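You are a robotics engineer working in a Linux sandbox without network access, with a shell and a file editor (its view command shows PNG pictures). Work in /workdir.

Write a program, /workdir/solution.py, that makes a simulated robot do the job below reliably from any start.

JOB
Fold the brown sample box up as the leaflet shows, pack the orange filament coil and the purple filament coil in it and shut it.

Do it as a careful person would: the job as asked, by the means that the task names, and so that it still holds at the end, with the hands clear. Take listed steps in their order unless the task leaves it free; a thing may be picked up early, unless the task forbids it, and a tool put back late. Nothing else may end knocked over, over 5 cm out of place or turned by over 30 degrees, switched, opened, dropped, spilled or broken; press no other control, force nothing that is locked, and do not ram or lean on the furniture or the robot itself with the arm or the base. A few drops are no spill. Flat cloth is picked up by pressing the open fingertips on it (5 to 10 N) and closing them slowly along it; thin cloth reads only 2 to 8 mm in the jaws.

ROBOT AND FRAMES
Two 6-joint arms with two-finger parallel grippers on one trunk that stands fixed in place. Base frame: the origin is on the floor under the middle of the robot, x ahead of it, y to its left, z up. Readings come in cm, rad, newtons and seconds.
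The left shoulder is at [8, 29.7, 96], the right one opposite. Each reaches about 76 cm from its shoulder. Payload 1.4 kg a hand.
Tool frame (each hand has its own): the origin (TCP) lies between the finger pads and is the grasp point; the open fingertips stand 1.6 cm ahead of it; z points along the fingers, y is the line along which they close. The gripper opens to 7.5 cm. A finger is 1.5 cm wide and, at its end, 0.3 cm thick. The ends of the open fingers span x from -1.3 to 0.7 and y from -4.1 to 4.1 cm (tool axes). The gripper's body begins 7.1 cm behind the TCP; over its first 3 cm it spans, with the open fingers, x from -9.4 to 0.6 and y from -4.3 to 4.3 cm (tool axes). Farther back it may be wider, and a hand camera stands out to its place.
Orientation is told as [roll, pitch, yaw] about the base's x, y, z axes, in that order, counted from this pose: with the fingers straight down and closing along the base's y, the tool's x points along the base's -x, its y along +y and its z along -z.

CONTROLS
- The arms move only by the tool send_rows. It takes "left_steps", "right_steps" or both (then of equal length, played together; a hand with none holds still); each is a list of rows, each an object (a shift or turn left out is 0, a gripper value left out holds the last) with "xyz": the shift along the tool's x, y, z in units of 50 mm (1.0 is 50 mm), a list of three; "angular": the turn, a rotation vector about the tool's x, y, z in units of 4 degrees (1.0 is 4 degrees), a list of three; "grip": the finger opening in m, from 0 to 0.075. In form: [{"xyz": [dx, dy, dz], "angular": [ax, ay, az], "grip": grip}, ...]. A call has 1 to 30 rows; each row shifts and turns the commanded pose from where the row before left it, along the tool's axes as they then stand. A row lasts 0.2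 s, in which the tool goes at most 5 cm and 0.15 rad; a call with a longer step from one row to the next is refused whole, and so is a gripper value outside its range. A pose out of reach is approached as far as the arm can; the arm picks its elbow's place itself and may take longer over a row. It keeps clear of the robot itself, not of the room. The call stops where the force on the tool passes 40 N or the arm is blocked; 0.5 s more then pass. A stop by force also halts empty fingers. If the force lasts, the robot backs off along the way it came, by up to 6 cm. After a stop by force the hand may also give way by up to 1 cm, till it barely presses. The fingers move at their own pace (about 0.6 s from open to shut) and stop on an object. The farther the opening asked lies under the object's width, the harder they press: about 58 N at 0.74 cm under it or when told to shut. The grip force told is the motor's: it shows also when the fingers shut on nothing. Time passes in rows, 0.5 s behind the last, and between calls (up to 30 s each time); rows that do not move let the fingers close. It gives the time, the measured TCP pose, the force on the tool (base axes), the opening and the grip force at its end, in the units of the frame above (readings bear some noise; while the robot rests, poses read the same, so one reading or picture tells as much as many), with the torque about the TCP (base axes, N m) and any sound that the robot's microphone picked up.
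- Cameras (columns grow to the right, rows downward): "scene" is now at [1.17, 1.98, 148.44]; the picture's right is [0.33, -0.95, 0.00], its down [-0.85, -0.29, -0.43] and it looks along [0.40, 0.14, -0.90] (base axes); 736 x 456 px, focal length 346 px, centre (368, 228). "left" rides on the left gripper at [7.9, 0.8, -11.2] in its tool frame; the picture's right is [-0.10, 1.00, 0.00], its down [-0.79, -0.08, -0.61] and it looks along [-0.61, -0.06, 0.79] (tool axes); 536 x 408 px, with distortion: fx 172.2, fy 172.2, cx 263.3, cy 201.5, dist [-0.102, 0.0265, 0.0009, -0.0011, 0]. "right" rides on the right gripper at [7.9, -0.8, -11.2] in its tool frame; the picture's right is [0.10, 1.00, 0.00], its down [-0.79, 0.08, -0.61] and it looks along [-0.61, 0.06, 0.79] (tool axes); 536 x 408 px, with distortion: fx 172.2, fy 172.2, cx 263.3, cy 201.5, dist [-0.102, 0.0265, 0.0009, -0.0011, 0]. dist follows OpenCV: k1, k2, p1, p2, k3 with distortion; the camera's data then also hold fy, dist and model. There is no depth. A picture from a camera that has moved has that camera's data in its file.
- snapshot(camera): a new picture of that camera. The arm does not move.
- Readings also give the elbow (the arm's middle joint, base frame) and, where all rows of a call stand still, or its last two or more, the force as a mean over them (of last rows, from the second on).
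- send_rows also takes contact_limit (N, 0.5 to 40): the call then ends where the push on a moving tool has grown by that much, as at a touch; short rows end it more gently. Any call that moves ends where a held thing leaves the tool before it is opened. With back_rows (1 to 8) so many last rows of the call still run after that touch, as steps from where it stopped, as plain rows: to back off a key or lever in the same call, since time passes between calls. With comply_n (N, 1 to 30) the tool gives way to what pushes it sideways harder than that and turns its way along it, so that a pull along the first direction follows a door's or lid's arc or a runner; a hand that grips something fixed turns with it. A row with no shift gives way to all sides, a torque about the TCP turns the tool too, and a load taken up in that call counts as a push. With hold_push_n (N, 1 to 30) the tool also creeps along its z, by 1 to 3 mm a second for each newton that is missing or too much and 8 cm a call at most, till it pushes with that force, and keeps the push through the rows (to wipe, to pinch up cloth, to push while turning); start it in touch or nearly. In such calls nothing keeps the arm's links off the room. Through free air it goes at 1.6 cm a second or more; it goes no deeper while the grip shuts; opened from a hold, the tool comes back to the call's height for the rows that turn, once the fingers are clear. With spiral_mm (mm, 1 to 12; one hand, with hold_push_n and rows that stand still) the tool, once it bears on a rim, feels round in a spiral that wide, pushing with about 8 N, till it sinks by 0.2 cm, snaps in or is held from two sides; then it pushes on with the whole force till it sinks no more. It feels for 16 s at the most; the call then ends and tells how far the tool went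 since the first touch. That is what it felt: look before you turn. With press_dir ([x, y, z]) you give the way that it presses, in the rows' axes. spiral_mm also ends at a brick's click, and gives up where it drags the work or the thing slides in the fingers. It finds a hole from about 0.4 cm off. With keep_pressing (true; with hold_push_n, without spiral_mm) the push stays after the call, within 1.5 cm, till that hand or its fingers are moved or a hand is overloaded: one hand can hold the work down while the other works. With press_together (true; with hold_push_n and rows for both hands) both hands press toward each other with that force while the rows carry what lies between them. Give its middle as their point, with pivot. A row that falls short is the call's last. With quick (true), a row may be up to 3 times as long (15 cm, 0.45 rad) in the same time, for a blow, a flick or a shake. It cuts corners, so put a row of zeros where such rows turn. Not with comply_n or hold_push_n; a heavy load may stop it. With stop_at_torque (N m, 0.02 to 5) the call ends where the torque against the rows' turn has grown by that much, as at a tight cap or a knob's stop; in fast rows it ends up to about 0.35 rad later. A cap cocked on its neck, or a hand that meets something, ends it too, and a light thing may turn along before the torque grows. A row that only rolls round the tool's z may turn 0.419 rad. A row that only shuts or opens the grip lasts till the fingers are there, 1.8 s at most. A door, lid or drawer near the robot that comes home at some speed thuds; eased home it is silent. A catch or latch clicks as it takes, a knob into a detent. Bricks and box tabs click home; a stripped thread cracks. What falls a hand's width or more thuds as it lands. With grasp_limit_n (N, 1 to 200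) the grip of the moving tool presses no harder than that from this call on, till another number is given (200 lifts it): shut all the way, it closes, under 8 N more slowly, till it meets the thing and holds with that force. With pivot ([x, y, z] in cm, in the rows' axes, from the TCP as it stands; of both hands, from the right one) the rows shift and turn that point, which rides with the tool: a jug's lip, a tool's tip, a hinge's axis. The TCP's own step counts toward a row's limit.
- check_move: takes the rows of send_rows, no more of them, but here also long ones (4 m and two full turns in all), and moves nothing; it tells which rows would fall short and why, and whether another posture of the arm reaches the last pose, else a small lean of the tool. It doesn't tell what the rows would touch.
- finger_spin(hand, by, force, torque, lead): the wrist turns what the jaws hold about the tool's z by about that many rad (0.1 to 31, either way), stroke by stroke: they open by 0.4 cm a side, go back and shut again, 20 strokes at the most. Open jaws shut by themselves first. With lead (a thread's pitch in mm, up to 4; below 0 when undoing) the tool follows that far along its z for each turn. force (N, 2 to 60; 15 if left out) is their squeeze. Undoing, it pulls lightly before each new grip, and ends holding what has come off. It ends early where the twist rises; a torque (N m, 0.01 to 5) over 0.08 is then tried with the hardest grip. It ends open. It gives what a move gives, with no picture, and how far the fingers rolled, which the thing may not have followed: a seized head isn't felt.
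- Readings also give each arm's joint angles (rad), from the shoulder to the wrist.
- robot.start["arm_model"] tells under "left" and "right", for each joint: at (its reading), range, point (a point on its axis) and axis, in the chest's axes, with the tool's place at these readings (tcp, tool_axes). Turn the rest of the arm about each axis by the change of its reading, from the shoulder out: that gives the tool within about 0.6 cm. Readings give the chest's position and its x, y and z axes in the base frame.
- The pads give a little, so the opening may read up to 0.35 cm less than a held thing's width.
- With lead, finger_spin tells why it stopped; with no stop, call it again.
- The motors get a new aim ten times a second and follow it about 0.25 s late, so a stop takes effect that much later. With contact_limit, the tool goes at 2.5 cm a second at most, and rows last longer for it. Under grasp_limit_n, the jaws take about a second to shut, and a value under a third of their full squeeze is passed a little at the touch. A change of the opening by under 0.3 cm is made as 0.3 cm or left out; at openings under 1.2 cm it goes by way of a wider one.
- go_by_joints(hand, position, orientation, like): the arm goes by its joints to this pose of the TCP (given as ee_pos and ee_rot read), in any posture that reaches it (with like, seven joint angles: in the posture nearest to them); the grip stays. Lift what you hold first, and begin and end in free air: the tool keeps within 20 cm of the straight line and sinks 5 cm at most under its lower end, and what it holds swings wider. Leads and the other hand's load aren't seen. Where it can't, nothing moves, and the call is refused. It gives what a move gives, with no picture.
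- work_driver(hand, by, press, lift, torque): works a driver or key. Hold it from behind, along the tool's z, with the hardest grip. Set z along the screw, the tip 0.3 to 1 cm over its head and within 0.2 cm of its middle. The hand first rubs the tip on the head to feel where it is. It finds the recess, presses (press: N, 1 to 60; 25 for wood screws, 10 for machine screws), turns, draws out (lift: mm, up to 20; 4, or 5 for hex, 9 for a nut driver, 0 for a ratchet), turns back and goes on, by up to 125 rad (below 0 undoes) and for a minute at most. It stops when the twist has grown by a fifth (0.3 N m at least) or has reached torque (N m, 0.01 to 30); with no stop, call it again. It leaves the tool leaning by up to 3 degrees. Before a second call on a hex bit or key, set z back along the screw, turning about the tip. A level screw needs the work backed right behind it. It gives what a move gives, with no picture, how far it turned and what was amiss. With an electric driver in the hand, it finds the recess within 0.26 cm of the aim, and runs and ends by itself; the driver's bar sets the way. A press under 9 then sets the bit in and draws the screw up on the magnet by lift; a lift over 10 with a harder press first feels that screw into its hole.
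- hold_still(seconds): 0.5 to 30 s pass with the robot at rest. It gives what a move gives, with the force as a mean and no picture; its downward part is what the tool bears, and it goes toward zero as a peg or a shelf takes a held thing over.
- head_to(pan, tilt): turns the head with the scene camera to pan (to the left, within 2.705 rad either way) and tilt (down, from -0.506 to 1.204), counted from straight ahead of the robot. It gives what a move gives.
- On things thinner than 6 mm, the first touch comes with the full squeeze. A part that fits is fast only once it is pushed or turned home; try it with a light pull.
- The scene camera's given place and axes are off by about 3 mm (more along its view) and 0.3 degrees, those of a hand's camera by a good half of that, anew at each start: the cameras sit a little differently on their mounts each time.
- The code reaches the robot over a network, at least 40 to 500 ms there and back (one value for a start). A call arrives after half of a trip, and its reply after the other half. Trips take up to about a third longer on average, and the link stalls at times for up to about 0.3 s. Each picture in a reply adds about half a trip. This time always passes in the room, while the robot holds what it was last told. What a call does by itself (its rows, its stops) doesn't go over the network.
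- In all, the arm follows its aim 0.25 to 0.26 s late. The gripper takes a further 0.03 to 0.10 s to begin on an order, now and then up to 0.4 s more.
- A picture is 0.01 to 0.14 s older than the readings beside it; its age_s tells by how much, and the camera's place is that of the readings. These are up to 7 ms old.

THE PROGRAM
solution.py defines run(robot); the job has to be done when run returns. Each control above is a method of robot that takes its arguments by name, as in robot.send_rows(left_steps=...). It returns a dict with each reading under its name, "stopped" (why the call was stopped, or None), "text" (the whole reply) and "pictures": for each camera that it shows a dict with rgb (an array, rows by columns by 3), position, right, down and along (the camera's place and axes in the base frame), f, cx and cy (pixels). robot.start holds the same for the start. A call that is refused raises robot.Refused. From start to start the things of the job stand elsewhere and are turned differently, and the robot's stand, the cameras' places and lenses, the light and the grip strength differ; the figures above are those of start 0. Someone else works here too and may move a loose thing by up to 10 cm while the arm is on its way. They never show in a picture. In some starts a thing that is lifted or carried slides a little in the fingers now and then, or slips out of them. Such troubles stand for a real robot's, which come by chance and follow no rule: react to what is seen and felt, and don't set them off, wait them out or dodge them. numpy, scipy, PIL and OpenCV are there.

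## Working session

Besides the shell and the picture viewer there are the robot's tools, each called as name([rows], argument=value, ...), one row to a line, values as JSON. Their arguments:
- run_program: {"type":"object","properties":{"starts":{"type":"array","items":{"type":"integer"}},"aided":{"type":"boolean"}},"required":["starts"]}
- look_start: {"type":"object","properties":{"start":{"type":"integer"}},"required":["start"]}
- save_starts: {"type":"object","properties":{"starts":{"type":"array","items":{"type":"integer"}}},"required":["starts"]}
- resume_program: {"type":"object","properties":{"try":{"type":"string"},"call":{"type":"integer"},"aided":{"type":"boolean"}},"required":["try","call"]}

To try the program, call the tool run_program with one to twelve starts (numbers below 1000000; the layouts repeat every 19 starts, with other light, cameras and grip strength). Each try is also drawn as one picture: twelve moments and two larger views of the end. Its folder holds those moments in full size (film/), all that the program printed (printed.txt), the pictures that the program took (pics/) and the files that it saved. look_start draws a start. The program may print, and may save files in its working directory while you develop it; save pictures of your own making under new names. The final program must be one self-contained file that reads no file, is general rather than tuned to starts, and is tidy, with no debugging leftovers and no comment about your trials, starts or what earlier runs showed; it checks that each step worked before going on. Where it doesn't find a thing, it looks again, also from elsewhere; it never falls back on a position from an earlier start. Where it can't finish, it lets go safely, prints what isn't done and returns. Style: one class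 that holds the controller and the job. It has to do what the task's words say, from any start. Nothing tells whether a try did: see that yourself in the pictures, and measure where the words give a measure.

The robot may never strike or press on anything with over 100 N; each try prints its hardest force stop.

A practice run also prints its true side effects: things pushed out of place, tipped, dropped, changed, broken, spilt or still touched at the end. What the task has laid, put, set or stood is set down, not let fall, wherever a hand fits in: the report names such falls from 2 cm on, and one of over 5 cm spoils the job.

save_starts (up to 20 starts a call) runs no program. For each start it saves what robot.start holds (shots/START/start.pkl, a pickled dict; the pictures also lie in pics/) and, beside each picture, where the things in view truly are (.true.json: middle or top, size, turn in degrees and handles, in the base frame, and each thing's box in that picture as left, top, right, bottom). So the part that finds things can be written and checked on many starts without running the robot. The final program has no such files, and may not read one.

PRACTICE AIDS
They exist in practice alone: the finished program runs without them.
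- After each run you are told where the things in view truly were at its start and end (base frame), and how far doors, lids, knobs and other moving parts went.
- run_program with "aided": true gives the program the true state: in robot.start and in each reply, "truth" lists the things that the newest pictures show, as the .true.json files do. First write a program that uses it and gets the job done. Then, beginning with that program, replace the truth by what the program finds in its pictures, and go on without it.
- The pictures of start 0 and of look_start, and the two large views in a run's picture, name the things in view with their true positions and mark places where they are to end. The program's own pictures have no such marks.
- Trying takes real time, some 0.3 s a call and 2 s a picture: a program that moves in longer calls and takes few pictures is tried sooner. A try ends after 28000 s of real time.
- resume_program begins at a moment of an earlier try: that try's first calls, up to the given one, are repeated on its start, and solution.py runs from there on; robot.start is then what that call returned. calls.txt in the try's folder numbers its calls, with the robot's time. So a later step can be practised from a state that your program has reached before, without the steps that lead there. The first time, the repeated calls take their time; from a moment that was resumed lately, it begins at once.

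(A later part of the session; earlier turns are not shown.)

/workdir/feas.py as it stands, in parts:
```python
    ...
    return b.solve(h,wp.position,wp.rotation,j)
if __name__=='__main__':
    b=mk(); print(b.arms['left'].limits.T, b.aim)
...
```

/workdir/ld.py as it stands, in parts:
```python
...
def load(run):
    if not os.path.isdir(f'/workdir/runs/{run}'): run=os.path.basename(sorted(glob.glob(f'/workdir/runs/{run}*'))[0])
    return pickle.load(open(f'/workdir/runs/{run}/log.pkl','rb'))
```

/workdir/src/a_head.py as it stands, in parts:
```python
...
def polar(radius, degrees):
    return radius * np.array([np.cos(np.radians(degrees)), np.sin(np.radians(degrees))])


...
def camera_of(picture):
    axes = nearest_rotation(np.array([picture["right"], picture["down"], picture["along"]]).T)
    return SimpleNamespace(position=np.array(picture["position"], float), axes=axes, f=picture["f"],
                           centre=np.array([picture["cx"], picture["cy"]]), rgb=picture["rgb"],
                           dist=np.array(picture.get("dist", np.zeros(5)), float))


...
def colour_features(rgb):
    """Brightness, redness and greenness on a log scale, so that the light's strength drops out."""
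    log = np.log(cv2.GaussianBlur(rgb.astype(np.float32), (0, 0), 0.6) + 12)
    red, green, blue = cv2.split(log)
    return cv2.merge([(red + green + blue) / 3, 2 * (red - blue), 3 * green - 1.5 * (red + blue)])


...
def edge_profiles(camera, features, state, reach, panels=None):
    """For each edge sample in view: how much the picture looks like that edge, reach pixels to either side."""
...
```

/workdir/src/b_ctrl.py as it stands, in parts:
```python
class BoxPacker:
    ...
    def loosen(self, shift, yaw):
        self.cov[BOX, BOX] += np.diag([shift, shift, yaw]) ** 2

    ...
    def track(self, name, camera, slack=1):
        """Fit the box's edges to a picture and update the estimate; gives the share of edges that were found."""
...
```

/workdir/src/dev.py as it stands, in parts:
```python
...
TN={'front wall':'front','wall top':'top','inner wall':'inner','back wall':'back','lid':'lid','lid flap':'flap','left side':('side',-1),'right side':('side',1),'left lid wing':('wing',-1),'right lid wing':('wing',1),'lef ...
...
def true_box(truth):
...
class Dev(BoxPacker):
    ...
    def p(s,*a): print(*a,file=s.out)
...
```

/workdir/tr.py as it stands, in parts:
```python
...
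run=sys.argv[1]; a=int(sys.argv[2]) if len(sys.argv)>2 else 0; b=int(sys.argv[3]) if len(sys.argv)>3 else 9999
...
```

```bash
cd /workdir && python3 tr.py 068_start3 255 382 ts | cut -c1-300
```

```text
#255 L(6.9,23.0,0.3) d(-1.6,-0.1,-0.8) F(-3,-1,24) g4.5 Wf=47
#256 L(6.3,23.0,5.5) d(0.4,-0.1,-0.1) F(-6,-1,1) g7.5 Wf=16
#257 see l 0.73 err(-0.1,0.5,0.6) top:84/89
#258 L(5.8,23.0,0.3) d(0.4,0,0.1) F(0,-1,3) g6.8
#259 L(6.9,23.0,0.3) d(-1.5,-0.3,-0.9) F(-3,-1,25) g4.3 Wf=66 box(37.5,9.5,0.7)
#260 L(6.3,23.0,5.5) d(0.4,0,0) F(-6,1,0) g7.5 Wf=31
#262 L(7.0,23.0,2.9) d(-0.1,0,-0.2) F(6,-1,1) g0.3 Wf=88 box(36.9,9.8,-0.2)
#263 L(5.3,23.0,2.1) d(-1.0,0.1,-0.4) F(-2,0,10) g0.3 Wf=129
#265 L(3.7,23.0,6.3) d(-0.2,0.2,-0.1) F(0,-1,-3) g7.5 Wf=72 box(37.9,9.5,-0.2)
#267 L(3.4,23.0,0.8) d(-1.1,0,-0.5) F(1,0,19) g2.5 Wf=166
#269 L(2.1,23.0,6.5) d(0.2,0.3,0.2) F(-1,-1,-2) g7.5 Wf=94
#271 L(4.2,23.0,9.0) d(0,0.4,0.2) F(-5,0,0) g7.5
DONE 271 a panel does not stay up: ('wing |
#272 L(-10.0,23.0,8.9) d(0.2,0.3,0.2) F(4,2,0) g7.5
#273 L(-6.2,23.0,4.0) d(-0.9,0.4,-0.2) F(1,0,2) g7.5
#275 L(-5.9,23.0,0.3) d(-0.1,0.4,0.2) F(-1,0,10) g6.9
#276 L(-6.9,23.0,0.3) d(0.3,0.3,-0.4) F(-4,0,20) g4.4 Wn=50
#277 L(-6.3,23.0,5.5) d(-0.4,0.2,0.1) F(3,1,-1) g7.5 Wn=21
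#278 see l 0.71 err(0.1,0.4,0.1) Wn:15/21
#279 L(-5.9,23.0,0.3) d(-0.2,0.2,0.2) F(-1,0,9) g6.7
#280 L(-6.9,23.0,0.3) d(0.4,0.1,-0.5) F(-7,-1,19) g4.2 Wn=73
#281 L(-6.3,23.0,5.5) d(0.2,0.1,0.2) F(4,2,0) g7.5 Wn=35 box(37.5,9.4,0.2)
TEXT stopped in row 11 (left hand): the force on the tool passed its limit at 40 N (the readings are from after the stop); CMD=MEAS
#283 L(-8.5,22.9,2.3) d(0,0,0) F(3,0,4) g0.8 Wn=75
#284 L(-8.7,22.9,7.4) d(-0.4,0.1,-0.1) F(-1,0,-2) g7.5 Wn=38 box(38.0,9.4,-1.4)
#287 L(-7.1,23.0,2.7) d(-1.0,-0.3,-0.4) F(-5,-1,2) g0.2 Wn=89 box(37.0,9.2,-1.6) tilt2
#288 L(-5.4,23.0,2.0) d(1.1,-0.2,-0.9) F(-4,-1,2) g0.2 Wn=127 box(39.6,9.2,-1.8)
#290 L(-3.7,23.0,6.3) d(0.1,0.1,0.2) F(-1,0,-3) g7.5 Wn=71 box(36.4,9.5,-0.4)
#291 see l 0.42 err(3.5,0.5,-0.6) Wn:106/71
#292 L(-4.2,23.0,9.0) d(0.1,-0.1,0.2) F(-1,-2,-2) g7.5
DONE 292 a panel does not stay up: ('wing |
#294 R(-7.3,-35.1,14.0) d(0.4,0,-0.2) F(-5,-1,0) g0.0
#295 L(-7.7,1.5,9.0) d(-0.4,0.3,0) F(-4,4,-1) g4.0
#296 see l 0.42 err(3.7,0.4,-0.3) Wn:106/71
#297 L(-7.7,1.5,4.2) d(0,-0.2,-0.3) F(0,0,2) g0.0
HALT 297 raise_back bring_box shift_box check_grasp : the jaws do not hold what they should
#298 L(-7.7,1.5,15.4) d(-0.1,0.1,-0.1) F(0,2,-2) g0.0
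#299 R(-7.7,-35.0,15.4) d(-0.3,-0.1,-0.1) F(0,0,-3) g0.0
#300 L(-13.7,35.9,20.0) d(0.3,0.3,0.1) F(3,3,0) g0.0 R(-12.7,-49.9,20.0) d(0.4,-0.2,0.1) F(4,-1,2) g0.0
#301 see s 0.82 err(0.1,0.3,-0.2) Wn:106/71
#301 see s 0.82 err(0.2,0.4,0.2) Wn:106/71
#301 see s 0.83 err(-0.2,0.3,-0.5) Wn:106/71
#301 see s 0.38 err(15.5,0.9,17.5) back:25/0 Wn:106/71
#302 R(-3.6,-34.8,14.0) d(0.2,0,-0.3) F(-4,-1,-1) g0.0
#303 L(-7.6,1.4,9.0) d(-0.2,0,-0.3) F(-3,2,1) g4.0
#304 see l 0.69 err(-0.1,0.3,-0.2) Wn:106/71
#305 L(-7.7,1.5,4.2) d(0.1,-0.2,-0.2) F(1,1,4) g0.2  box(36.5,9.5,-1.3) tilt1
#306 L(-7.7,1.5,4.2) d(-0.3,0.5,0) F(-4,5,1) g0.2  box(37.9,6.4,0) tilt1
#307 L(-8.0,1.5,9.0) d(0.2,0,0.2) F(-1,1,-1) g4.0
#308 see l 0.69 err(-0.2,0.2,0.2) Wn:106/71
#309 L(-0.1,31.6,8.9) d(0.1,0.3,-0.1) F(4,3,-0) g4.5
#310 R(0.7,0.2,9.8) d(-0.2,-0.1,-0.1) F(-6,-3,0) g0.0
#311 see r 0.76 err(-0.3,0.3,0.3) Wn:105/71
#312 R(1.0,2.0,0.3) d(-0.1,0,0.2) F(-2,-2,7) g0.0
#313 R(1.0,2.0,0.3) d(-0.2,-0.1,0.1) F(0,0,10) g0.0
#314 L(0,32.1,8.7) d(-0.4,-0.1,-0.1) F(-4,-3,0) g4.5
#315 see l 0.70 err(-0.2,0.3,0.3) Wn:105/71
#316 L(0,30.2,3.0) d(0,-0.1,-0.2) F(-3,1,3) g0.2
#317 L(0,16.2,21.2) d(0.3,-0.2,-0.2) F(-3,4,-4) g0.2 flap=62 back=54 lid=12
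#318 L(0,26.5,21.7) d(0,0.4,0.1) F(0,0,-2) g4.5 flap=67 back=14 lid=0
#319 see l 0.69 err(-0.1,0.4,0.0) flap:72/67 Wn:105/71
#320 L(0,26.9,1.1) d(-0.5,-0.2,-0.3) F(3,4,-2) g0.0
#321 L(0,7.5,13.0) d(-0.1,-0.2,0.1) F(5,3,-2) g0.0 back=91 lid=8
#322 L(0,29.2,21.2) d(-0.2,-0.1,0.1) F(-1,1,-2) g0.0 back=32 lid=0
#323 R(1.0,-25.0,13.9) d(-0.5,-0.3,-0.6) F(2,0,-4) g0.0
#324 see r 0.67 err(-0.2,0.2,0.0) flap:72/67 Wn:105/71
DONE 324 the back wall does not come up |
#325 R(1.0,-24.9,15.6) d(-0.2,-0.2,-0.2) F(-1,1,-2) g0.0
#326 R(-10.9,-46.6,20.0) d(-0.2,0.1,0) F(2,0,2) g0.0
#327 coil orange (31.2,-26.2) true ([31.5, -26.4, 74.8], 0)
#327 coil purple (60.3,-14.8) true ([60.8, -15.3, 74.8], 0)
#328 R(-5.9,-37.3,9.0) d(0,0,-0.3) F(0,-1,1) g5.5
#330 R(-6.2,-38.0,0.3) d(0,-0.1,-0.2) F(1,0,3) g5.5
#331 R(-6.2,-38.0,0.3) d(0.1,-0.1,-0.4) F(0,1,4) g1.8
#332 R(-6.2,-38.0,2.5) d(-0.4,-0.1,-0.1) F(0,1,-4) g1.8
#332 coil orange (31.2,-26.8) true ([31.4, -26.9, 77.2], 1)
#333 R(-6.2,-38.0,10.0) d(-0.1,-0.2,-0.1) F(0,0,-2) g1.8
#334 R(0,-4.1,10.0) d(-0.3,-0.3,-0.1) F(-6,-5,-2) g1.8
#335 see r 0.72 err(-0.2,0.2,0.1) flap:72/67 Wn:105/71
#336 R(0,-4.1,8.0) d(-0.2,-0.1,-0.1) F(1,1,1) g1.8
#337 R(0,-4.2,0.6) d(0,0.2,-0.1) F(1,2,5) g1.8
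#338 R(0,-4.2,10.0) d(-0.4,-0.2,-0.7) F(1,-1,-3) g2.8
#339 see r 0.62 err(-0.1,0.6,0.3) flap:72/67 Wn:105/71
#339 coil orange (37.8,6.5) true ([38.1, 6.0, 75.1], 0)
DONE 339 the orange coil is not in the bo |
#340 R(21.7,-26.6,8.9) d(0.3,-0.1,0.2) F(-7,-2,0) g5.5
#342 R(23.6,-27.0,0.3) d(0.3,0.2,0.5) F(1,1,3) g5.5
#343 R(23.6,-27.0,0.3) d(0.3,0.2,0.2) F(-3,1,4) g1.5
#344 R(23.6,-27.0,2.5) d(-0.8,0,-1.4) F(0,1,-3) g1.5
#344 coil purple (60.3,-15.7) true ([59.5, -15.8, 75.1], 3)
#345 R(23.6,-27.0,10.0) d(-0.2,0,-0.9) F(0,0,-1) g1.5
#346 R(0,-4.0,10.0) d(-0.3,0.1,-0.9) F(4,5,-2) g1.5
#347 see r 0.55 err(-0.1,0.6,0.3) flap:72/67 Wn:105/71
#348 R(0,-4.1,8.0) d(-0.2,0.1,-0.1) F(0,0,3) g1.5
#349 R(0,-4.2,2.3) d(0,0.4,0.6) F(0,1,8) g1.5
#350 R(0,-4.2,10.0) d(-0.4,-0.2,-0.6) F(1,0,-2) g2.7
#351 see r 0.60 err(-0.2,0.6,0.3) flap:72/67 Wn:105/71
#351 coil purple (37.5,7.1) true ([37.5, 6.4, 76.8], 0)
DONE 351 the purple coil is not in the bo |
#352 L(0,29.9,20.5) d(0.5,0.3,0.3) F(0,-1,2) g0.0 R(0,-15.2,9.8) d(0,-0.3,-0.7) F(5,1,-3) g0.0
#353 see r 0.56 err(-0.1,0.6,0.3) flap:72/67 Wn:105/71
#354 L(0,19.3,5.3) d(-0.1,0.7,0.3) F(-1,7,6) g0.0 R(0,-8.6,4.6) d(0.3,-0.1,0.1) F(-4,-5,4) g0.0 flap=84
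#355 L(0,18.4,6.0) d(0.2,0.6,0.9) F(1,10,2) g0.0 R(0,-8.6,4.6) d(0.3,-0.1,0.1) F(-3,-6,4) g0.0 flap=79 back=37 box(37.9,6.0,-0.4)
#356 L(0,12.5,10.1) d(-0.2,-0.4,0.4) F(3,5,-3) g0.0 R(0,-8.6,4.6) d(0.3,0,0.1) F(-3,-4,3) g0.0 flap=72 back=69
#357 L(0,9.6,10.5) d(-0.4,-0.5,0.3) F(3,3,-3) g0.0 R(0,-8.6,4.6) d(0.4,0.1,0.2) F(-3,-3,1) g0.0 back=84 lid=3
#358 L(0,7.2,10.4) d(-0.4,-0.2,0.2) F(4,5,0) g0.0 R(0,-8.6,4.6) d(0.4,0.1,0.2) F(-3,-4,0) g0.0 back=91 lid=15
#359 L(0,6.0,10.3) d(-0.4,-0.1,0) F(3,4,-1) g0.0 R(0,-8.6,4.6) d(0.4,0.1,0.2) F(-3,-3,2) g0.0 lid=29
#360 L(0,4.6,10.0) d(-0.3,0.6,-0.2) F(-1,5,-2) g0.0 R(0,-8.6,4.6) d(0.4,0.1,0.2) F(-3,-4,3) g0.0 lid=38
#361 L(0,3.3,9.5) d(-0.3,1.5,0.3) F(-1,12,6) g0.0 EfB=110 EnB=111
#362 R(0,-14.0,13.0) d(0.2,-0.1,0.1) F(0,1,-2) g0.0 EfB=107 EnB=107 Wn=68 box(37.9,4.5,1.4)
#363 see r 0.58 err(-0.2,0.1,-0.6) lid:42/36 Wn:105/68 EnB:101/107 EfB:99/107
#364 R(0,-5.5,16.6) d(0.2,0.1,0.2) F(0,-1,2) g0.0 flap=75
#365 L(0,3.3,9.5) d(0.2,0.3,0.5) F(-5,6,4) g0.0 R(0,-5.2,15.7) d(0.4,0,0.1) F(0,-3,2) g0.0 flap=109 lid=34 box(38.5,2.2,-2.0)
#366 L(0,3.3,9.5) d(0.3,0.2,0.4) F(-5,5,5) g0.0 R(0,-4.7,15.0) d(0.4,0.2,0.3) F(0,-2,3) g0.0 flap=122
#367 L(0,3.2,9.4) d(0.2,0.1,0.4) F(-4,5,7) g0.0 R(0,-4.1,14.1) d(0.3,0.4,0.3) F(0,-3,2) g0.0 flap=142 lid=38
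#368 L(0,2.2,6.8) d(0.9,-0.5,2.4) F(-2,6,17) g0.0 R(0,-6.6,7.5) d(0.2,1.0,0.5) F(0,0,3) g0.0 flap=127 Wn=62 box(39.2,0.6,-1.6)
#369 L(0,2.1,6.2) d(0.8,-0.6,2.8) F(-2,8,21) g0.0 R(0,-7.0,6.3) d(0,0.6,0.2) F(-1,-1,3) g0.0 EfB=112 EnB=112 flap=117 lid=41
#370 L(0,2.4,7.9) d(0.4,0,0.7) F(1,1,2) g0.0 R(0,-14.0,12.0) d(0,-0.5,-0.5) F(5,0,-2) g0.0 inner=92 EfB=109 EnB=109 flap=84 Wn=58
#371 see r 0.38 err(-1.6,4.1,2.4) lid:80/41 flap:95/84 Wn:105/58 EnB:101/109 EfB:99/109
#372 R(0,-4.4,11.0) d(-0.4,-0.5,-0.1) F(-6,-4,0) g0.0 EfB=106 EnB=106 flap=142 lid=38
#373 L(0,2.2,6.4) d(0.4,0,1.5) F(0,8,16) g0.0 R(0,-5.4,6.4) d(-0.4,0.1,1.9) F(-4,-5,17) g0.0 top=86 EfB=113 EnB=114 flap=145 Wn=52 lid=44 box(39.3,0.1,-1.4)
#374 R(0,-5.4,6.4) d(-0.7,-0.9,1.0) F(0,-5,19) g0.0 top=80 inner=99 EfB=118 EnB=118 flap=139 Wn=44 lid=48
#376 L(0,7.0,13.0) d(0.1,-0.2,0.1) F(-1,0,-2) g0.0 EfB=102 EnB=102 flap=118 Wn=18 lid=67 box(38.9,0.4,-4.5)
#377 R(0,-14.0,14.0) d(-0.1,-0.4,-0.5) F(5,1,-1) g0.0 flap=84 Wn=38 back=63 lid=41 box(39.4,1.8,-4.4)
DONE 379 the lid does not stay shut |
#380 L(0,7.0,15.6) d(-0.2,0.3,-0.4) F(0,-2,-4) g0.0 back=58 lid=37 box(39.3,1.8,-5.8) tilt7
#381 R(0,-14.0,15.9) d(-0.1,-0.3,-0.3) F(0,1,-3) g0.0  box(39.3,1.8,-5.7) tilt7
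#382 L(-10.0,41.5,20.0) d(-0.1,-0.3,0) F(4,3,1) g0.0 R(-11.2,-44.4,20.0) d(-0.2,0.2,-0.1) F(4,-1,2) g0.0 back=54 box(27.2,38.7,-15.7) tilt22
END 382 891.5
```

```bash
cd /workdir && ls runs/068_start3 | head -80 | tr '\n' ' '; ls runs/068_start3/pics | tail -8; cat mont.py; cat ld.py; python3 - <<'EOF'
from ld import *
log=pickle.load(open('/workdir/runs/068_start3/log.pkl','rb'))
for e in log:
    if e['call']=='snapshot' and e['n']>=377: cv2.imwrite('/workdir/v/a.png',e['reply']['pictures'][e['kw']['camera']]['rgb'][...,::-1]); print(e['n'])
EOF
python3 mont.py v/m.png 3 0.75 runs/068_start3/fit_291_left.jpg runs/068_start3/fit_363_right.jpg runs/068_start3/fit_371_right.jpg v/a.png runs/068_start3/fit_301_scene.jpg runs/068_start3/fit_324_right.jpg
```

```text
calls.txt film film.png fit_005_scene.jpg fit_007_left.jpg fit_008_right.jpg fit_010_left.jpg fit_011_right.jpg fit_030_left.jpg fit_031_right.jpg fit_035_left.jpg fit_039_left.jpg fit_043_left.jpg fit_047_left.jpg fit_051_left.jpg fit_057_left.jpg fit_061_left.jpg fit_065_left.jpg fit_069_left.jpg fit_075_left.jpg fit_079_right.jpg fit_089_left.jpg fit_092_left.jpg fit_097_left.jpg fit_101_left.jpg fit_105_left.jpg fit_111_left.jpg fit_116_right.jpg fit_125_left.jpg fit_131_right.jpg fit_135_left.jpg fit_139_left.jpg fit_141_left.jpg fit_145_left.jpg fit_147_left.jpg fit_151_left.jpg fit_156_left.jpg fit_160_right.jpg fit_164_right.jpg fit_168_left.jpg fit_172_right.jpg fit_178_right.jpg fit_182_left.jpg fit_213_right.jpg fit_217_left.jpg fit_221_left.jpg fit_223_left.jpg fit_228_left.jpg fit_236_left.jpg fit_240_left.jpg fit_244_left.jpg fit_249_left.jpg fit_253_left.jpg fit_257_left.jpg fit_261_left.jpg fit_266_left.jpg fit_270_left.jpg fit_274_left.jpg fit_278_left.jpg fit_282_left.jpg fit_286_left.jpg fit_291_left.jpg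 fit_296_left.jpg fit_301_scene.jpg fit_304_left.jpg fit_308_left.jpg fit_311_right.jpg fit_315_left.jpg fit_319_left.jpg fit_324_right.jpg fit_335_right.jpg fit_339_right.jpg fit_347_right.jpg fit_351_right.jpg fit_353_right.jpg fit_363_right.jpg fit_371_right.jpg log.pkl pics printed.txt 404_right.json
404_right.png
414_right.json
414_right.png
422_right.json
422_right.png
431_right.json
431_right.png
import sys,cv2,numpy as np
# mont.py out cols scale files...
out,cols,sc=sys.argv[1],int(sys.argv[2]),float(sys.argv[3])
ims=[]
for f in sys.argv[4:]:
    im=cv2.imread(f)
    im=cv2.resize(im,None,fx=sc,fy=sc,interpolation=cv2.INTER_CUBIC if sc>1 else cv2.INTER_AREA)
    cv2.putText(im,f.split('/')[-1][:-4],(4,16),0,.55,(0,255,255),2); ims.append(im)
H=max(i.shape[0] for i in ims);W=max(i.shape[1] for i in ims)
ims=[cv2.copyMakeBorder(i,0,H-i.shape[0],0,W-i.shape[1],0) for i in ims]
while len(ims)%cols: ims.append(np.zeros_like(ims[0]))
cv2.imwrite(out,np.vstack([np.hstack(ims[i:i+cols]) for i in range(0,len(ims),cols)]))
exec(''.join(open('/workdir/src/'+f).read() for f in sorted(__import__('os').listdir('/workdir/src')) if f.endswith('.py')))
import glob
def load(run):
    if not os.path.isdir(f'/workdir/runs/{run}'): run=os.path.basename(sorted(glob.glob(f'/workdir/runs/{run}*'))[0])
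    return pickle.load(open(f'/workdir/runs/{run}/log.pkl','rb'))
379
```

View /workdir/v/m.png

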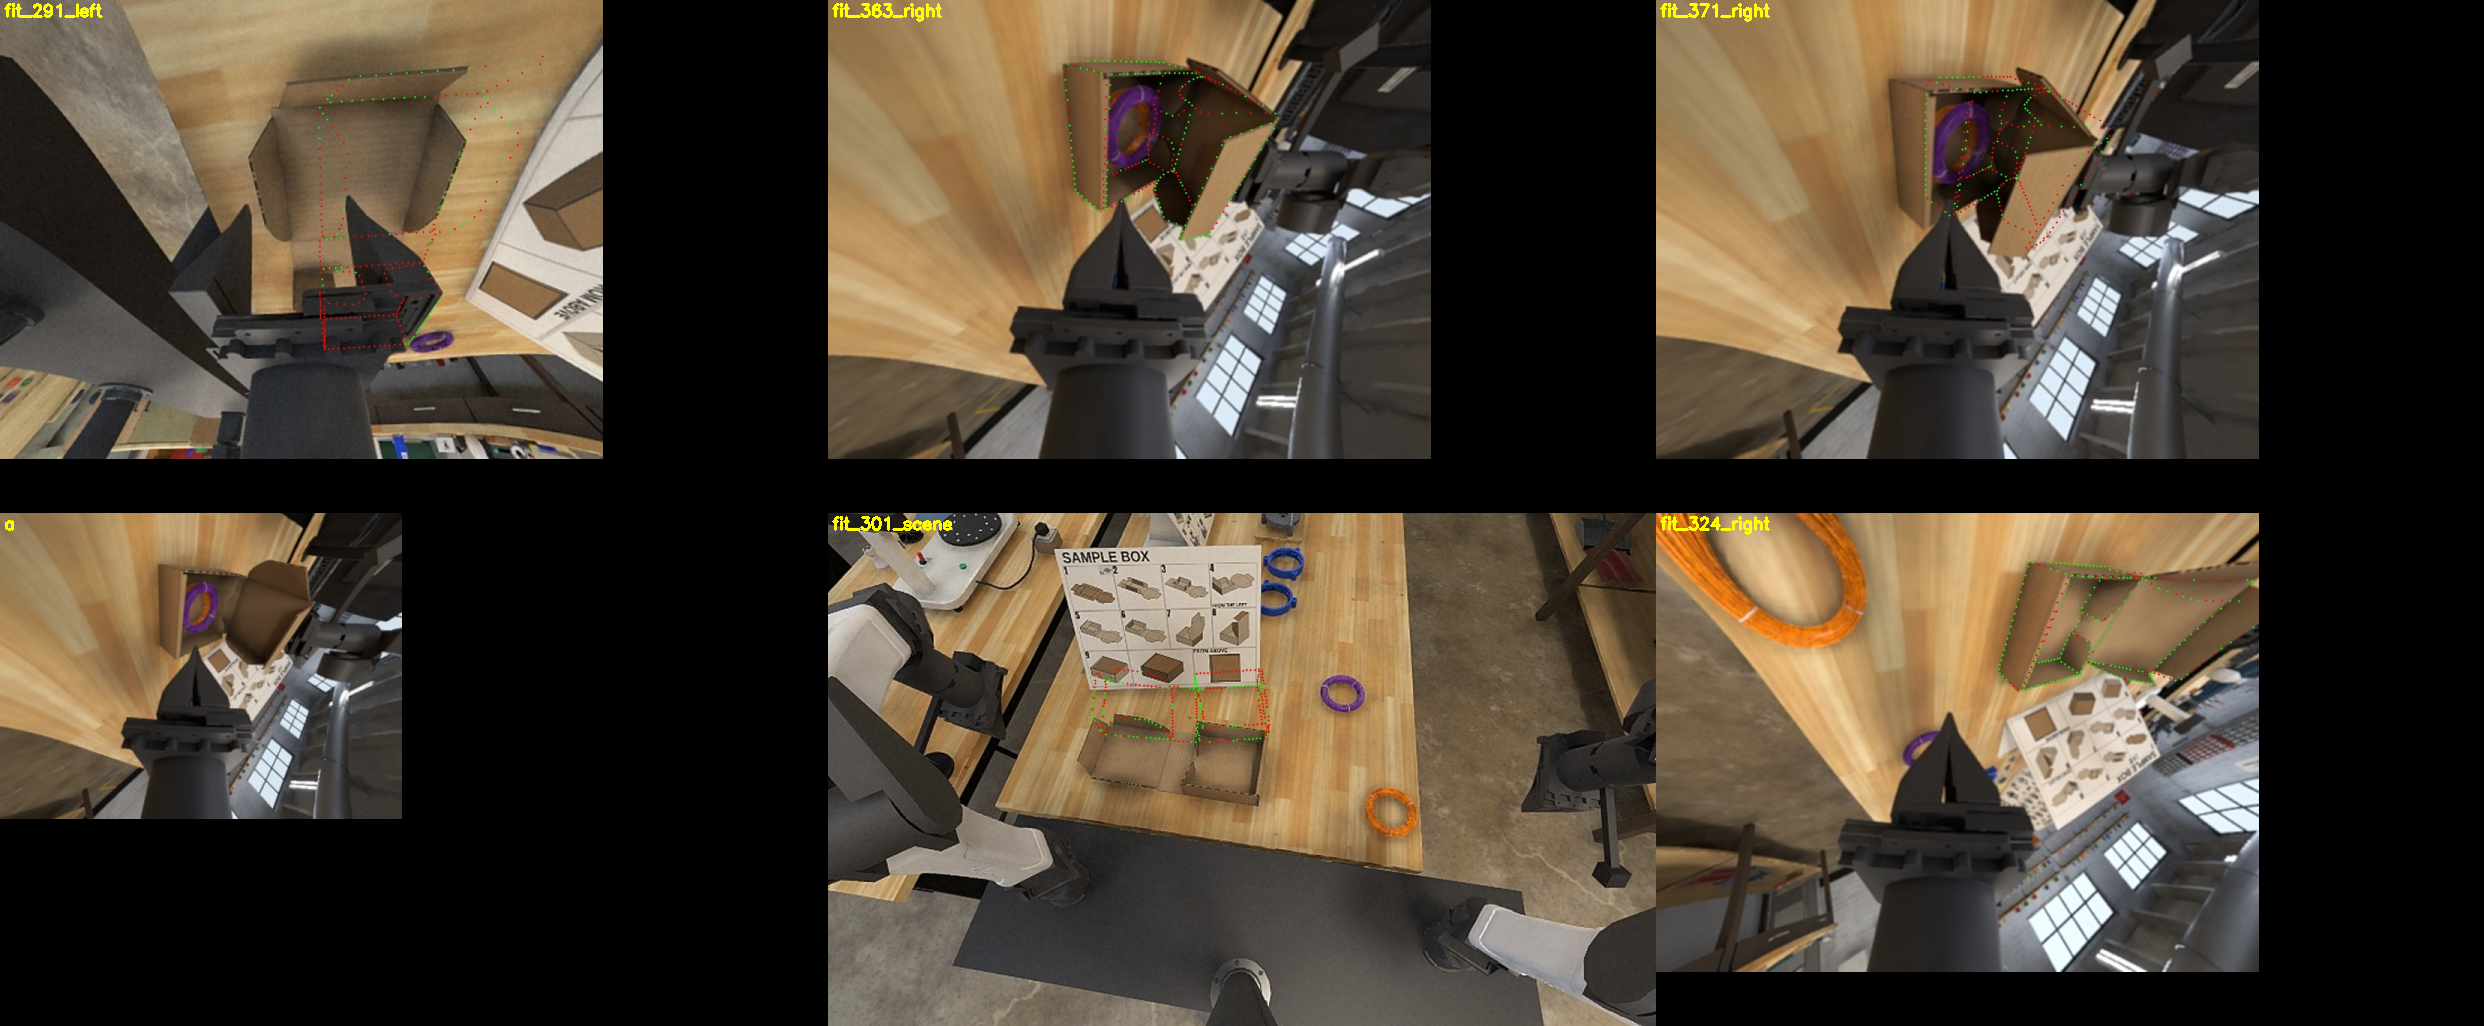

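```bash
cd /workdir && du -sh runs/068_start3/log.pkl && cat tr.py && cat > t5.py <<'EOF'
from ld import *
import collections
from multiprocessing import Pool
def snaps(run):
    log=pickle.load(open(run+'/log.pkl','rb')); b=BoxPacker.__new__(BoxPacker); b.arms=log[0]['arms']; tb=None; T={}
    seen={int(f.split('_')[-2]) for f in glob.glob(run+'/fit_*')}
    for e in log:
        if 'clock' in e['reply']: b.now=e['reply']
        if 'truth' in e['reply']:
            tb=true_box(e['reply']['truth']) or tb
            for t in e['reply']['truth']: T[TN.get(t['name'][17:],t['name'])]=t
        if e['call']=='snapshot' and e['kw']['camera']!='scene' and e['n'] in seen and tb and tb[2]>70:
            nm=e['kw']['camera']; yield b,e,nm,camera_of(e['reply']['pictures'][nm]),tb[0],T
def measures(b,nm,cam):
    view,state=b.fit[:2]
    ed=edge_profiles(view,colour_features(cam.rgb),state,7)
    if ed is None: return [0]*6
    R=ed.response[ed.response.any(1)]; n=len(R)+20
    pk=R[:,np.abs(ed.offsets)<=1].max(1); med=np.median(R,1); mx=R.max(1)
    return [((pk-med)>.08).sum()/n,((pk-med)>.15).sum()/n,np.clip(pk-med,0,.25).sum()/n*4,(pk>=mx*.97).sum()/n,(pk>=mx*.9).sum()/n,np.clip(pk-R.mean(1),-.25,.25).sum()/n*4]
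def one(run):
    out=[]; rng=np.random.default_rng(1)
    for k,(b,e,nm,cam,tb,T) in enumerate(snaps(run)):
        if (k+hash(run))%2: continue
        for j in range(3):
            b.state=e['state'].copy(); b.cov=e['cov'].copy(); b.fit=None
            if j:
                b.state[:2]+=polar(rng.uniform(2.5,8),rng.uniform(0,360)); b.state[2]+=rng.normal()*4
                if j==2: b.loosen(1.5,4)
            sh=b.track(nm,cam)
            if b.fit is None: continue
            st=b.fit[1]; err=np.linalg.norm((st[:3]-tb)*[1,1,.25])
            out.append((run[-12:],e['n'],nm,j,err,sh,*measures(b,nm,cam)))
    return out
if __name__=='__main__':
    runs=sorted(glob.glob('/workdir/runs/06[78]*'))
    with Pool(2) as p: out=sum(p.map(one,runs,1),[])
    pickle.dump(out,open('/workdir/t5.pkl','wb'))
EOF
export OMP_NUM_THREADS=1 OPENBLAS_NUM_THREADS=1; time python3 t5.py; python3 - <<'EOF'
import pickle,numpy as np
np.set_printoptions(precision=2,suppress=True,linewidth=200)
o=pickle.load(open('/workdir/t5.pkl','rb')); A=np.array([r[3:] for r in o])
good=A[(A[:,0]==0)&(A[:,1]<1.3)][:,2:]; bad=A[A[:,1]>2.2][:,2:]
print(len(good),len(bad))
for k in range(good.shape[1]):
    print(k,'good',np.percentile(good[:,k],[0,1,5,25,50]),'bad',np.percentile(bad[:,k],[50,75,95,99,100]),'bad above good1%',(bad[:,k]>np.percentile(good[:,k],1)).mean().round(3))
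EOF
```

```text
66M	runs/068_start3/log.pkl
import sys,re,glob
# tr.py run from_call to_call [-s: keep see lines in full] ; prints only truth values that changed
run=sys.argv[1]; a=int(sys.argv[2]) if len(sys.argv)>2 else 0; b=int(sys.argv[3]) if len(sys.argv)>3 else 9999
flags=sys.argv[4] if len(sys.argv)>4 else ''
d=[p for p in sorted(glob.glob(f'/workdir/runs/{run}*')) if p.endswith(run)] or sorted(glob.glob(f'/workdir/runs/{run}*'))
last={}; box=None; n=0
for l in open(d[0]+'/trace.txt'):
    l=l.rstrip(); m=re.match(r'#(\d+)',l)
    if m: n=int(m[1])
    def vals(t): return {k:int(v) for k,v,q in re.findall(r'([A-Za-z]+)=(-?\d+)(\??)',t) if k!='t'}
    if '| box' in l:
        head,bx=l.split('| box'); 
        if 'TRUE' in head: head,tt=head.split('TRUE')
        else:
            mm=re.search(r' (?!t=)[A-Za-z]+=-?\d',head); tt=head[mm.start():] if mm else ''; head=head[:mm.start()] if mm else head
        tv=vals(tt); ch=' '.join(f'{k}={tv.get(k,0)}' for k in {**last,**tv} if abs(tv.get(k,0)-last.get(k,0))>2)
        for k in {**last,**tv}:
            if abs(tv.get(k,0)-last.get(k,0))>2: last[k]=tv.get(k,0)
        p=[float(x) for x in re.findall(r'-?[\d.]+',bx)[:3]]; bt=''
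        if box is None or max(abs(p[0]-box[0]),abs(p[1]-box[1]),abs(p[2]-box[2])/4)>.35 or 'tilt' in bx: box=p; bt=' box'+bx
        if ' see ' in head:
            ev=vals(head); e=[float(x) for x in re.findall(r'-?[\d.]+',head[head.rindex('('):])]
            sh=re.search(r'see (\w+) share ([\d.]+)',head)
            bad=' '.join(f'{k}:{ev.get(k,0)}/{tv.get(k,0)}' for k in {**ev,**tv} if abs(ev.get(k,0)-tv.get(k,0))>4)
            l=f'#{n} see {sh[1][0]} {sh[2]} err({e[0]-p[0]:.1f},{e[1]-p[1]:.1f},{e[2]-p[2]:.1f}) {bad} {ch}{bt}'
            if 's' in flags and not bad: continue
        else: l=re.sub(r' t=\d+','',head).rstrip()+' '+ch+bt
    elif l.startswith('      ') and 't' in flags: continue
    if a<=n<=b: print(l.strip()[:200])
682 873
0 good [0.32 0.47 0.53 0.65 0.7 ] bad [0.32 0.37 0.45 0.51 0.73] bad above good1% 0.032
1 good [0.33 0.6  0.67 0.73 0.78] bad [0.41 0.48 0.57 0.66 0.88] bad above good1% 0.031
2 good [0.25 0.45 0.51 0.6  0.67] bad [0.3  0.36 0.44 0.53 0.76] bad above good1% 0.039
3 good [0.32 0.52 0.58 0.64 0.7 ] bad [0.37 0.43 0.5  0.57 0.78] bad above good1% 0.031
4 good [0.18 0.39 0.48 0.58 0.64] bad [0.27 0.32 0.41 0.48 0.77] bad above good1% 0.068
5 good [0.27 0.49 0.56 0.65 0.71] bad [0.37 0.41 0.5  0.57 0.82] bad above good1% 0.068
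6 good [0.23 0.46 0.51 0.59 0.65] bad [0.28 0.34 0.42 0.51 0.73] bad above good1% 0.026
real	2m37.811s
user	5m6.002s
sys	0m3.640s
```

```bash
cd /workdir && python3 - <<'EOF'
import pickle,numpy as np
o=pickle.load(open('/workdir/t5.pkl','rb'))
f=lambda r:f'{r[0][-9:]} {r[1]} {r[2][0]} j{r[3]} err{r[4]:.1f} '+' '.join(f'{x:.2f}' for x in (r[5],r[6],r[11]))
print('good low'); print(' | '.join(f(r) for r in o if r[3]==0 and r[5]<.54))
print('j0 err'); print(' | '.join(f(r) for r in o if r[3]==0 and r[4]>1.3))
print('bad high'); print(' | '.join(f(r) for r in o if r[4]>2.2 and r[5]>.47))
A=np.array([r[3:] for r in o]); print('recovered with loosen',(A[A[:,0]==2][:,1]<1.3).mean(),'without',(A[A[:,0]==1][:,1]<1.3).mean())
EOF
```

```text
good low
67_start1 173 l j0 err0.3 0.50 0.62 0.49 | 7_start15 154 r j0 err0.2 0.54 0.72 0.59 | 7_start15 246 l j0 err0.2 0.53 0.62 0.49 | 7_start17 367 r j0 err0.3 0.53 0.73 0.60 | 7_start18 72 l j0 err0.7 0.53 0.74 0.59 | 7_start18 111 l j0 err0.5 0.54 0.72 0.59 | 7_start18 148 r j0 err0.2 0.50 0.69 0.49 | 67_start3 152 r j0 err0.4 0.49 0.68 0.53 | 67_start3 362 r j0 err0.1 0.41 0.52 0.35 | 67_start3 390 r j0 err0.2 0.38 0.52 0.38 | 67_start3 406 r j0 err0.1 0.52 0.60 0.46 | 67_start3 422 r j0 err0.2 0.48 0.70 0.50 | 67_start4 75 l j0 err0.3 0.53 0.68 0.55 | 67_start4 90 l j0 err0.6 0.52 0.76 0.59 | 67_start4 134 l j0 err0.6 0.44 0.67 0.49 | 67_start4 181 l j0 err0.2 0.49 0.67 0.57 | 67_start4 358 r j0 err0.2 0.53 0.72 0.57 | 67_start5 135 r j0 err0.3 0.53 0.70 0.56 | 67_start6 175 r j0 err0.2 0.53 0.64 0.49 | 67_start6 185 l j0 err0.3 0.53 0.74 0.58 | 67_start7 147 r j0 err0.5 0.53 0.71 0.55 | 67_start8 87 l j0 err0.1 0.54 0.77 0.60 | 67_start8 364 r j0 err1.5 0.44 0.53 0.39 | 67_start8 382 r j0 err1.7 0.40 0.67 0.55 | 67_start8 398 r j0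 err1.4 0.44 0.68 0.55 | 67_start8 414 r j0 err1.6 0.41 0.69 0.55 | 67_start8 426 r j0 err2.3 0.42 0.57 0.47 | 68_start1 173 l j0 err0.2 0.47 0.65 0.51 | 8_start11 82 l j0 err0.2 0.51 0.73 0.58 | 8_start11 146 r j0 err0.1 0.48 0.69 0.51 | 8_start11 272 l j0 err0.3 0.52 0.65 0.49 | 8_start12 144 r j0 err0.3 0.48 0.64 0.48 | 8_start14 8 r j0 err0.6 0.32 0.65 0.44 | 8_start14 11 r j0 err0.3 0.32 0.58 0.34 | 8_start16 163 r j0 err0.2 0.52 0.74 0.59 | 8_start16 181 r j0 err0.5 0.49 0.74 0.66 | 8_start18 80 l j0 err0.5 0.49 0.79 0.63 | 8_start18 157 r j0 err0.2 0.53 0.68 0.53 | 68_start2 112 l j0 err0.5 0.53 0.69 0.56 | 68_start2 309 r j0 err0.4 0.41 0.33 0.23 | 68_start2 333 r j0 err1.5 0.52 0.66 0.46 | 68_start3 89 l j0 err0.7 0.48 0.75 0.58 | 68_start3 160 r j0 err0.5 0.50 0.67 0.51 | 68_start3 178 r j0 err0.1 0.50 0.52 0.43 | 68_start3 291 l j0 err3.5 0.42 0.37 0.29 | 68_start3 371 r j0 err4.4 0.38 0.44 0.27 | 68_start6 177 r j0 err0.3 0.47 0.66 0.50
j0 err
67_start8 364 r j0 err1.5 0.44 0.53 0.39 | 67_start8 382 r j0 err1.7 0.40 0.67 0.55 | 67_start8 398 r j0 err1.4 0.44 0.68 0.55 | 67_start8 414 r j0 err1.6 0.41 0.69 0.55 | 67_start8 426 r j0 err2.3 0.42 0.57 0.47 | 68_start2 333 r j0 err1.5 0.52 0.66 0.46 | 68_start3 291 l j0 err3.5 0.42 0.37 0.29 | 68_start3 371 r j0 err4.4 0.38 0.44 0.27
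bad high
67_start1 103 l j2 err6.5 0.49 0.54 0.37 | 7_start17 103 l j1 err2.5 0.49 0.62 0.46 | 7_start17 103 l j2 err6.4 0.54 0.61 0.45 | 7_start17 218 l j2 err2.9 0.48 0.48 0.41 | 7_start17 287 l j2 err4.1 0.48 0.38 0.33 | 7_start18 89 l j2 err5.8 0.49 0.58 0.42 | 67_start3 200 r j1 err3.0 0.55 0.49 0.39 | 67_start3 214 l j2 err3.7 0.52 0.40 0.34 | 67_start3 285 l j2 err5.8 0.54 0.47 0.44 | 67_start3 300 l j1 err5.1 0.50 0.46 0.34 | 67_start3 334 r j2 err3.3 0.49 0.59 0.47 | 67_start4 7 l j1 err4.5 0.73 0.88 0.73 | 67_start4 306 l j1 err4.9 0.47 0.40 0.31 | 67_start4 358 r j1 err7.1 0.49 0.53 0.43 | 67_start5 274 l j2 err4.6 0.47 0.49 0.43 | 67_start5 289 l j1 err4.7 0.48 0.44 0.32 | 67_start6 316 l j1 err4.7 0.54 0.49 0.42 | 67_start8 104 l j2 err6.5 0.47 0.62 0.44 | 67_start8 302 l j1 err4.9 0.47 0.46 0.34 | 68_start1 100 l j2 err6.4 0.53 0.61 0.45 | 68_start1 296 l j2 err5.0 0.51 0.45 0.39 | 8_start11 290 l j2 err5.4 0.49 0.48 0.42 | 8_start12 286 l j1 err4.2 0.47 0.48 0.40 | 8_start12 317 r j2 err2.6 0.47 0.43 0.30 | 8_start12 341 r j1 err4.2 0.50 0.43 0.28 | 68_start3 304 l j2 err5.8 0.51 0.47 0.44 | 68_start6 195 r j2 err2.2 0.51 0.46 0.39 | 68_start6 330 l j2 err6.8 0.48 0.45 0.34
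recovered with loosen 0.5739130434782609 without 0.08115942028985507
```

```bash
cd /workdir && python3 - <<'EOF'
import pickle,numpy as np
o=pickle.load(open('/workdir/t5.pkl','rb')); A=np.array([r[3:] for r in o])
good=A[(A[:,0]==0)&(A[:,1]<1.3)][:,2:]; bad=A[A[:,1]>2.2][:,2:]
np.set_printoptions(precision=2,suppress=True,linewidth=200)
for nm,w in (('m1',[0,1,0,0,0,0,0]),('sh+m1',[.5,.5,0,0,0,0,0]),('sh+m6',[.5,0,0,0,0,0,.5]),('3',[.33,.33,0,0,0,0,.33])):
    g,b=good@w,bad@w
    print(nm,np.percentile(g,[0,.5,1,2,5,25]),np.percentile(b,[50,90,95,98,99,99.5]),[(b>np.percentile(g,q)).mean().round(3) for q in (.5,1,2,5)])
from ld import *
for run in sorted(glob.glob('/workdir/runs/06[678]*')):
    log=pickle.load(open(run+'/log.pkl','rb')); t=log[-1]['extra']['table']; print(run[-9:],f'{t.near:.1f} {t.right:.1f} {t.far:.1f}',end=' | ')
EOF
```

```text
m1 [0.33 0.54 0.6  0.63 0.67 0.73] [0.41 0.53 0.57 0.62 0.66 0.7 ] [np.float64(0.086), np.float64(0.031), np.float64(0.016), np.float64(0.009)]
sh+m1 [0.37 0.47 0.56 0.58 0.62 0.7 ] [0.36 0.46 0.49 0.54 0.56 0.57] [np.float64(0.086), np.float64(0.01), np.float64(0.003), np.float64(0.001)]
sh+m6 [0.32 0.38 0.48 0.5  0.55 0.62] [0.3  0.4  0.43 0.47 0.48 0.49] [np.float64(0.133), np.float64(0.011), np.float64(0.002), np.float64(0.001)]
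3 [0.32 0.44 0.53 0.55 0.59 0.65] [0.33 0.43 0.46 0.5  0.53 0.54] [np.float64(0.086), np.float64(0.013), np.float64(0.006), np.float64(0.001)]
66_start0 20.4 -18.1 59.7 | 6_start10 29.4 -27.7 67.8 | 6_start13 33.6 -27.4 71.7 | 66_start4 20.1 -18.1 53.1 | 66_start6 20.4 -28.3 49.2 | 66_start9 24.9 -17.8 63.3 | 67_start1 20.1 -33.1 56.4 | 7_start15 33.6 -27.7 72.6 | 7_start17 29.4 -33.1 66.9 | 7_start18 19.2 -28.3 52.8 | 67_start3 24.6 -32.5 55.5 | 67_start4 20.1 -18.1 53.1 | 67_start5 28.8 -33.4 67.2 | 67_start6 20.4 -28.3 49.2 | 67_start7 20.4 -33.4 55.8 | 67_start8 29.7 -33.1 69.6 | 68_start1 20.1 -33.1 56.4 | 8_start11 19.5 -32.8 56.1 | 8_start12 20.1 -28.3 58.2 | 8_start14 32.1 -33.1 72.9 | 8_start16 24.9 -28.0 62.1 | 8_start18 19.2 -28.3 52.8 | 68_start2 28.8 -33.4 66.9 | 68_start3 24.6 -32.5 55.5 | 68_start6 20.4 -28.3 49.2 | 68_start7 20.4 -33.4 55.8 | 
```

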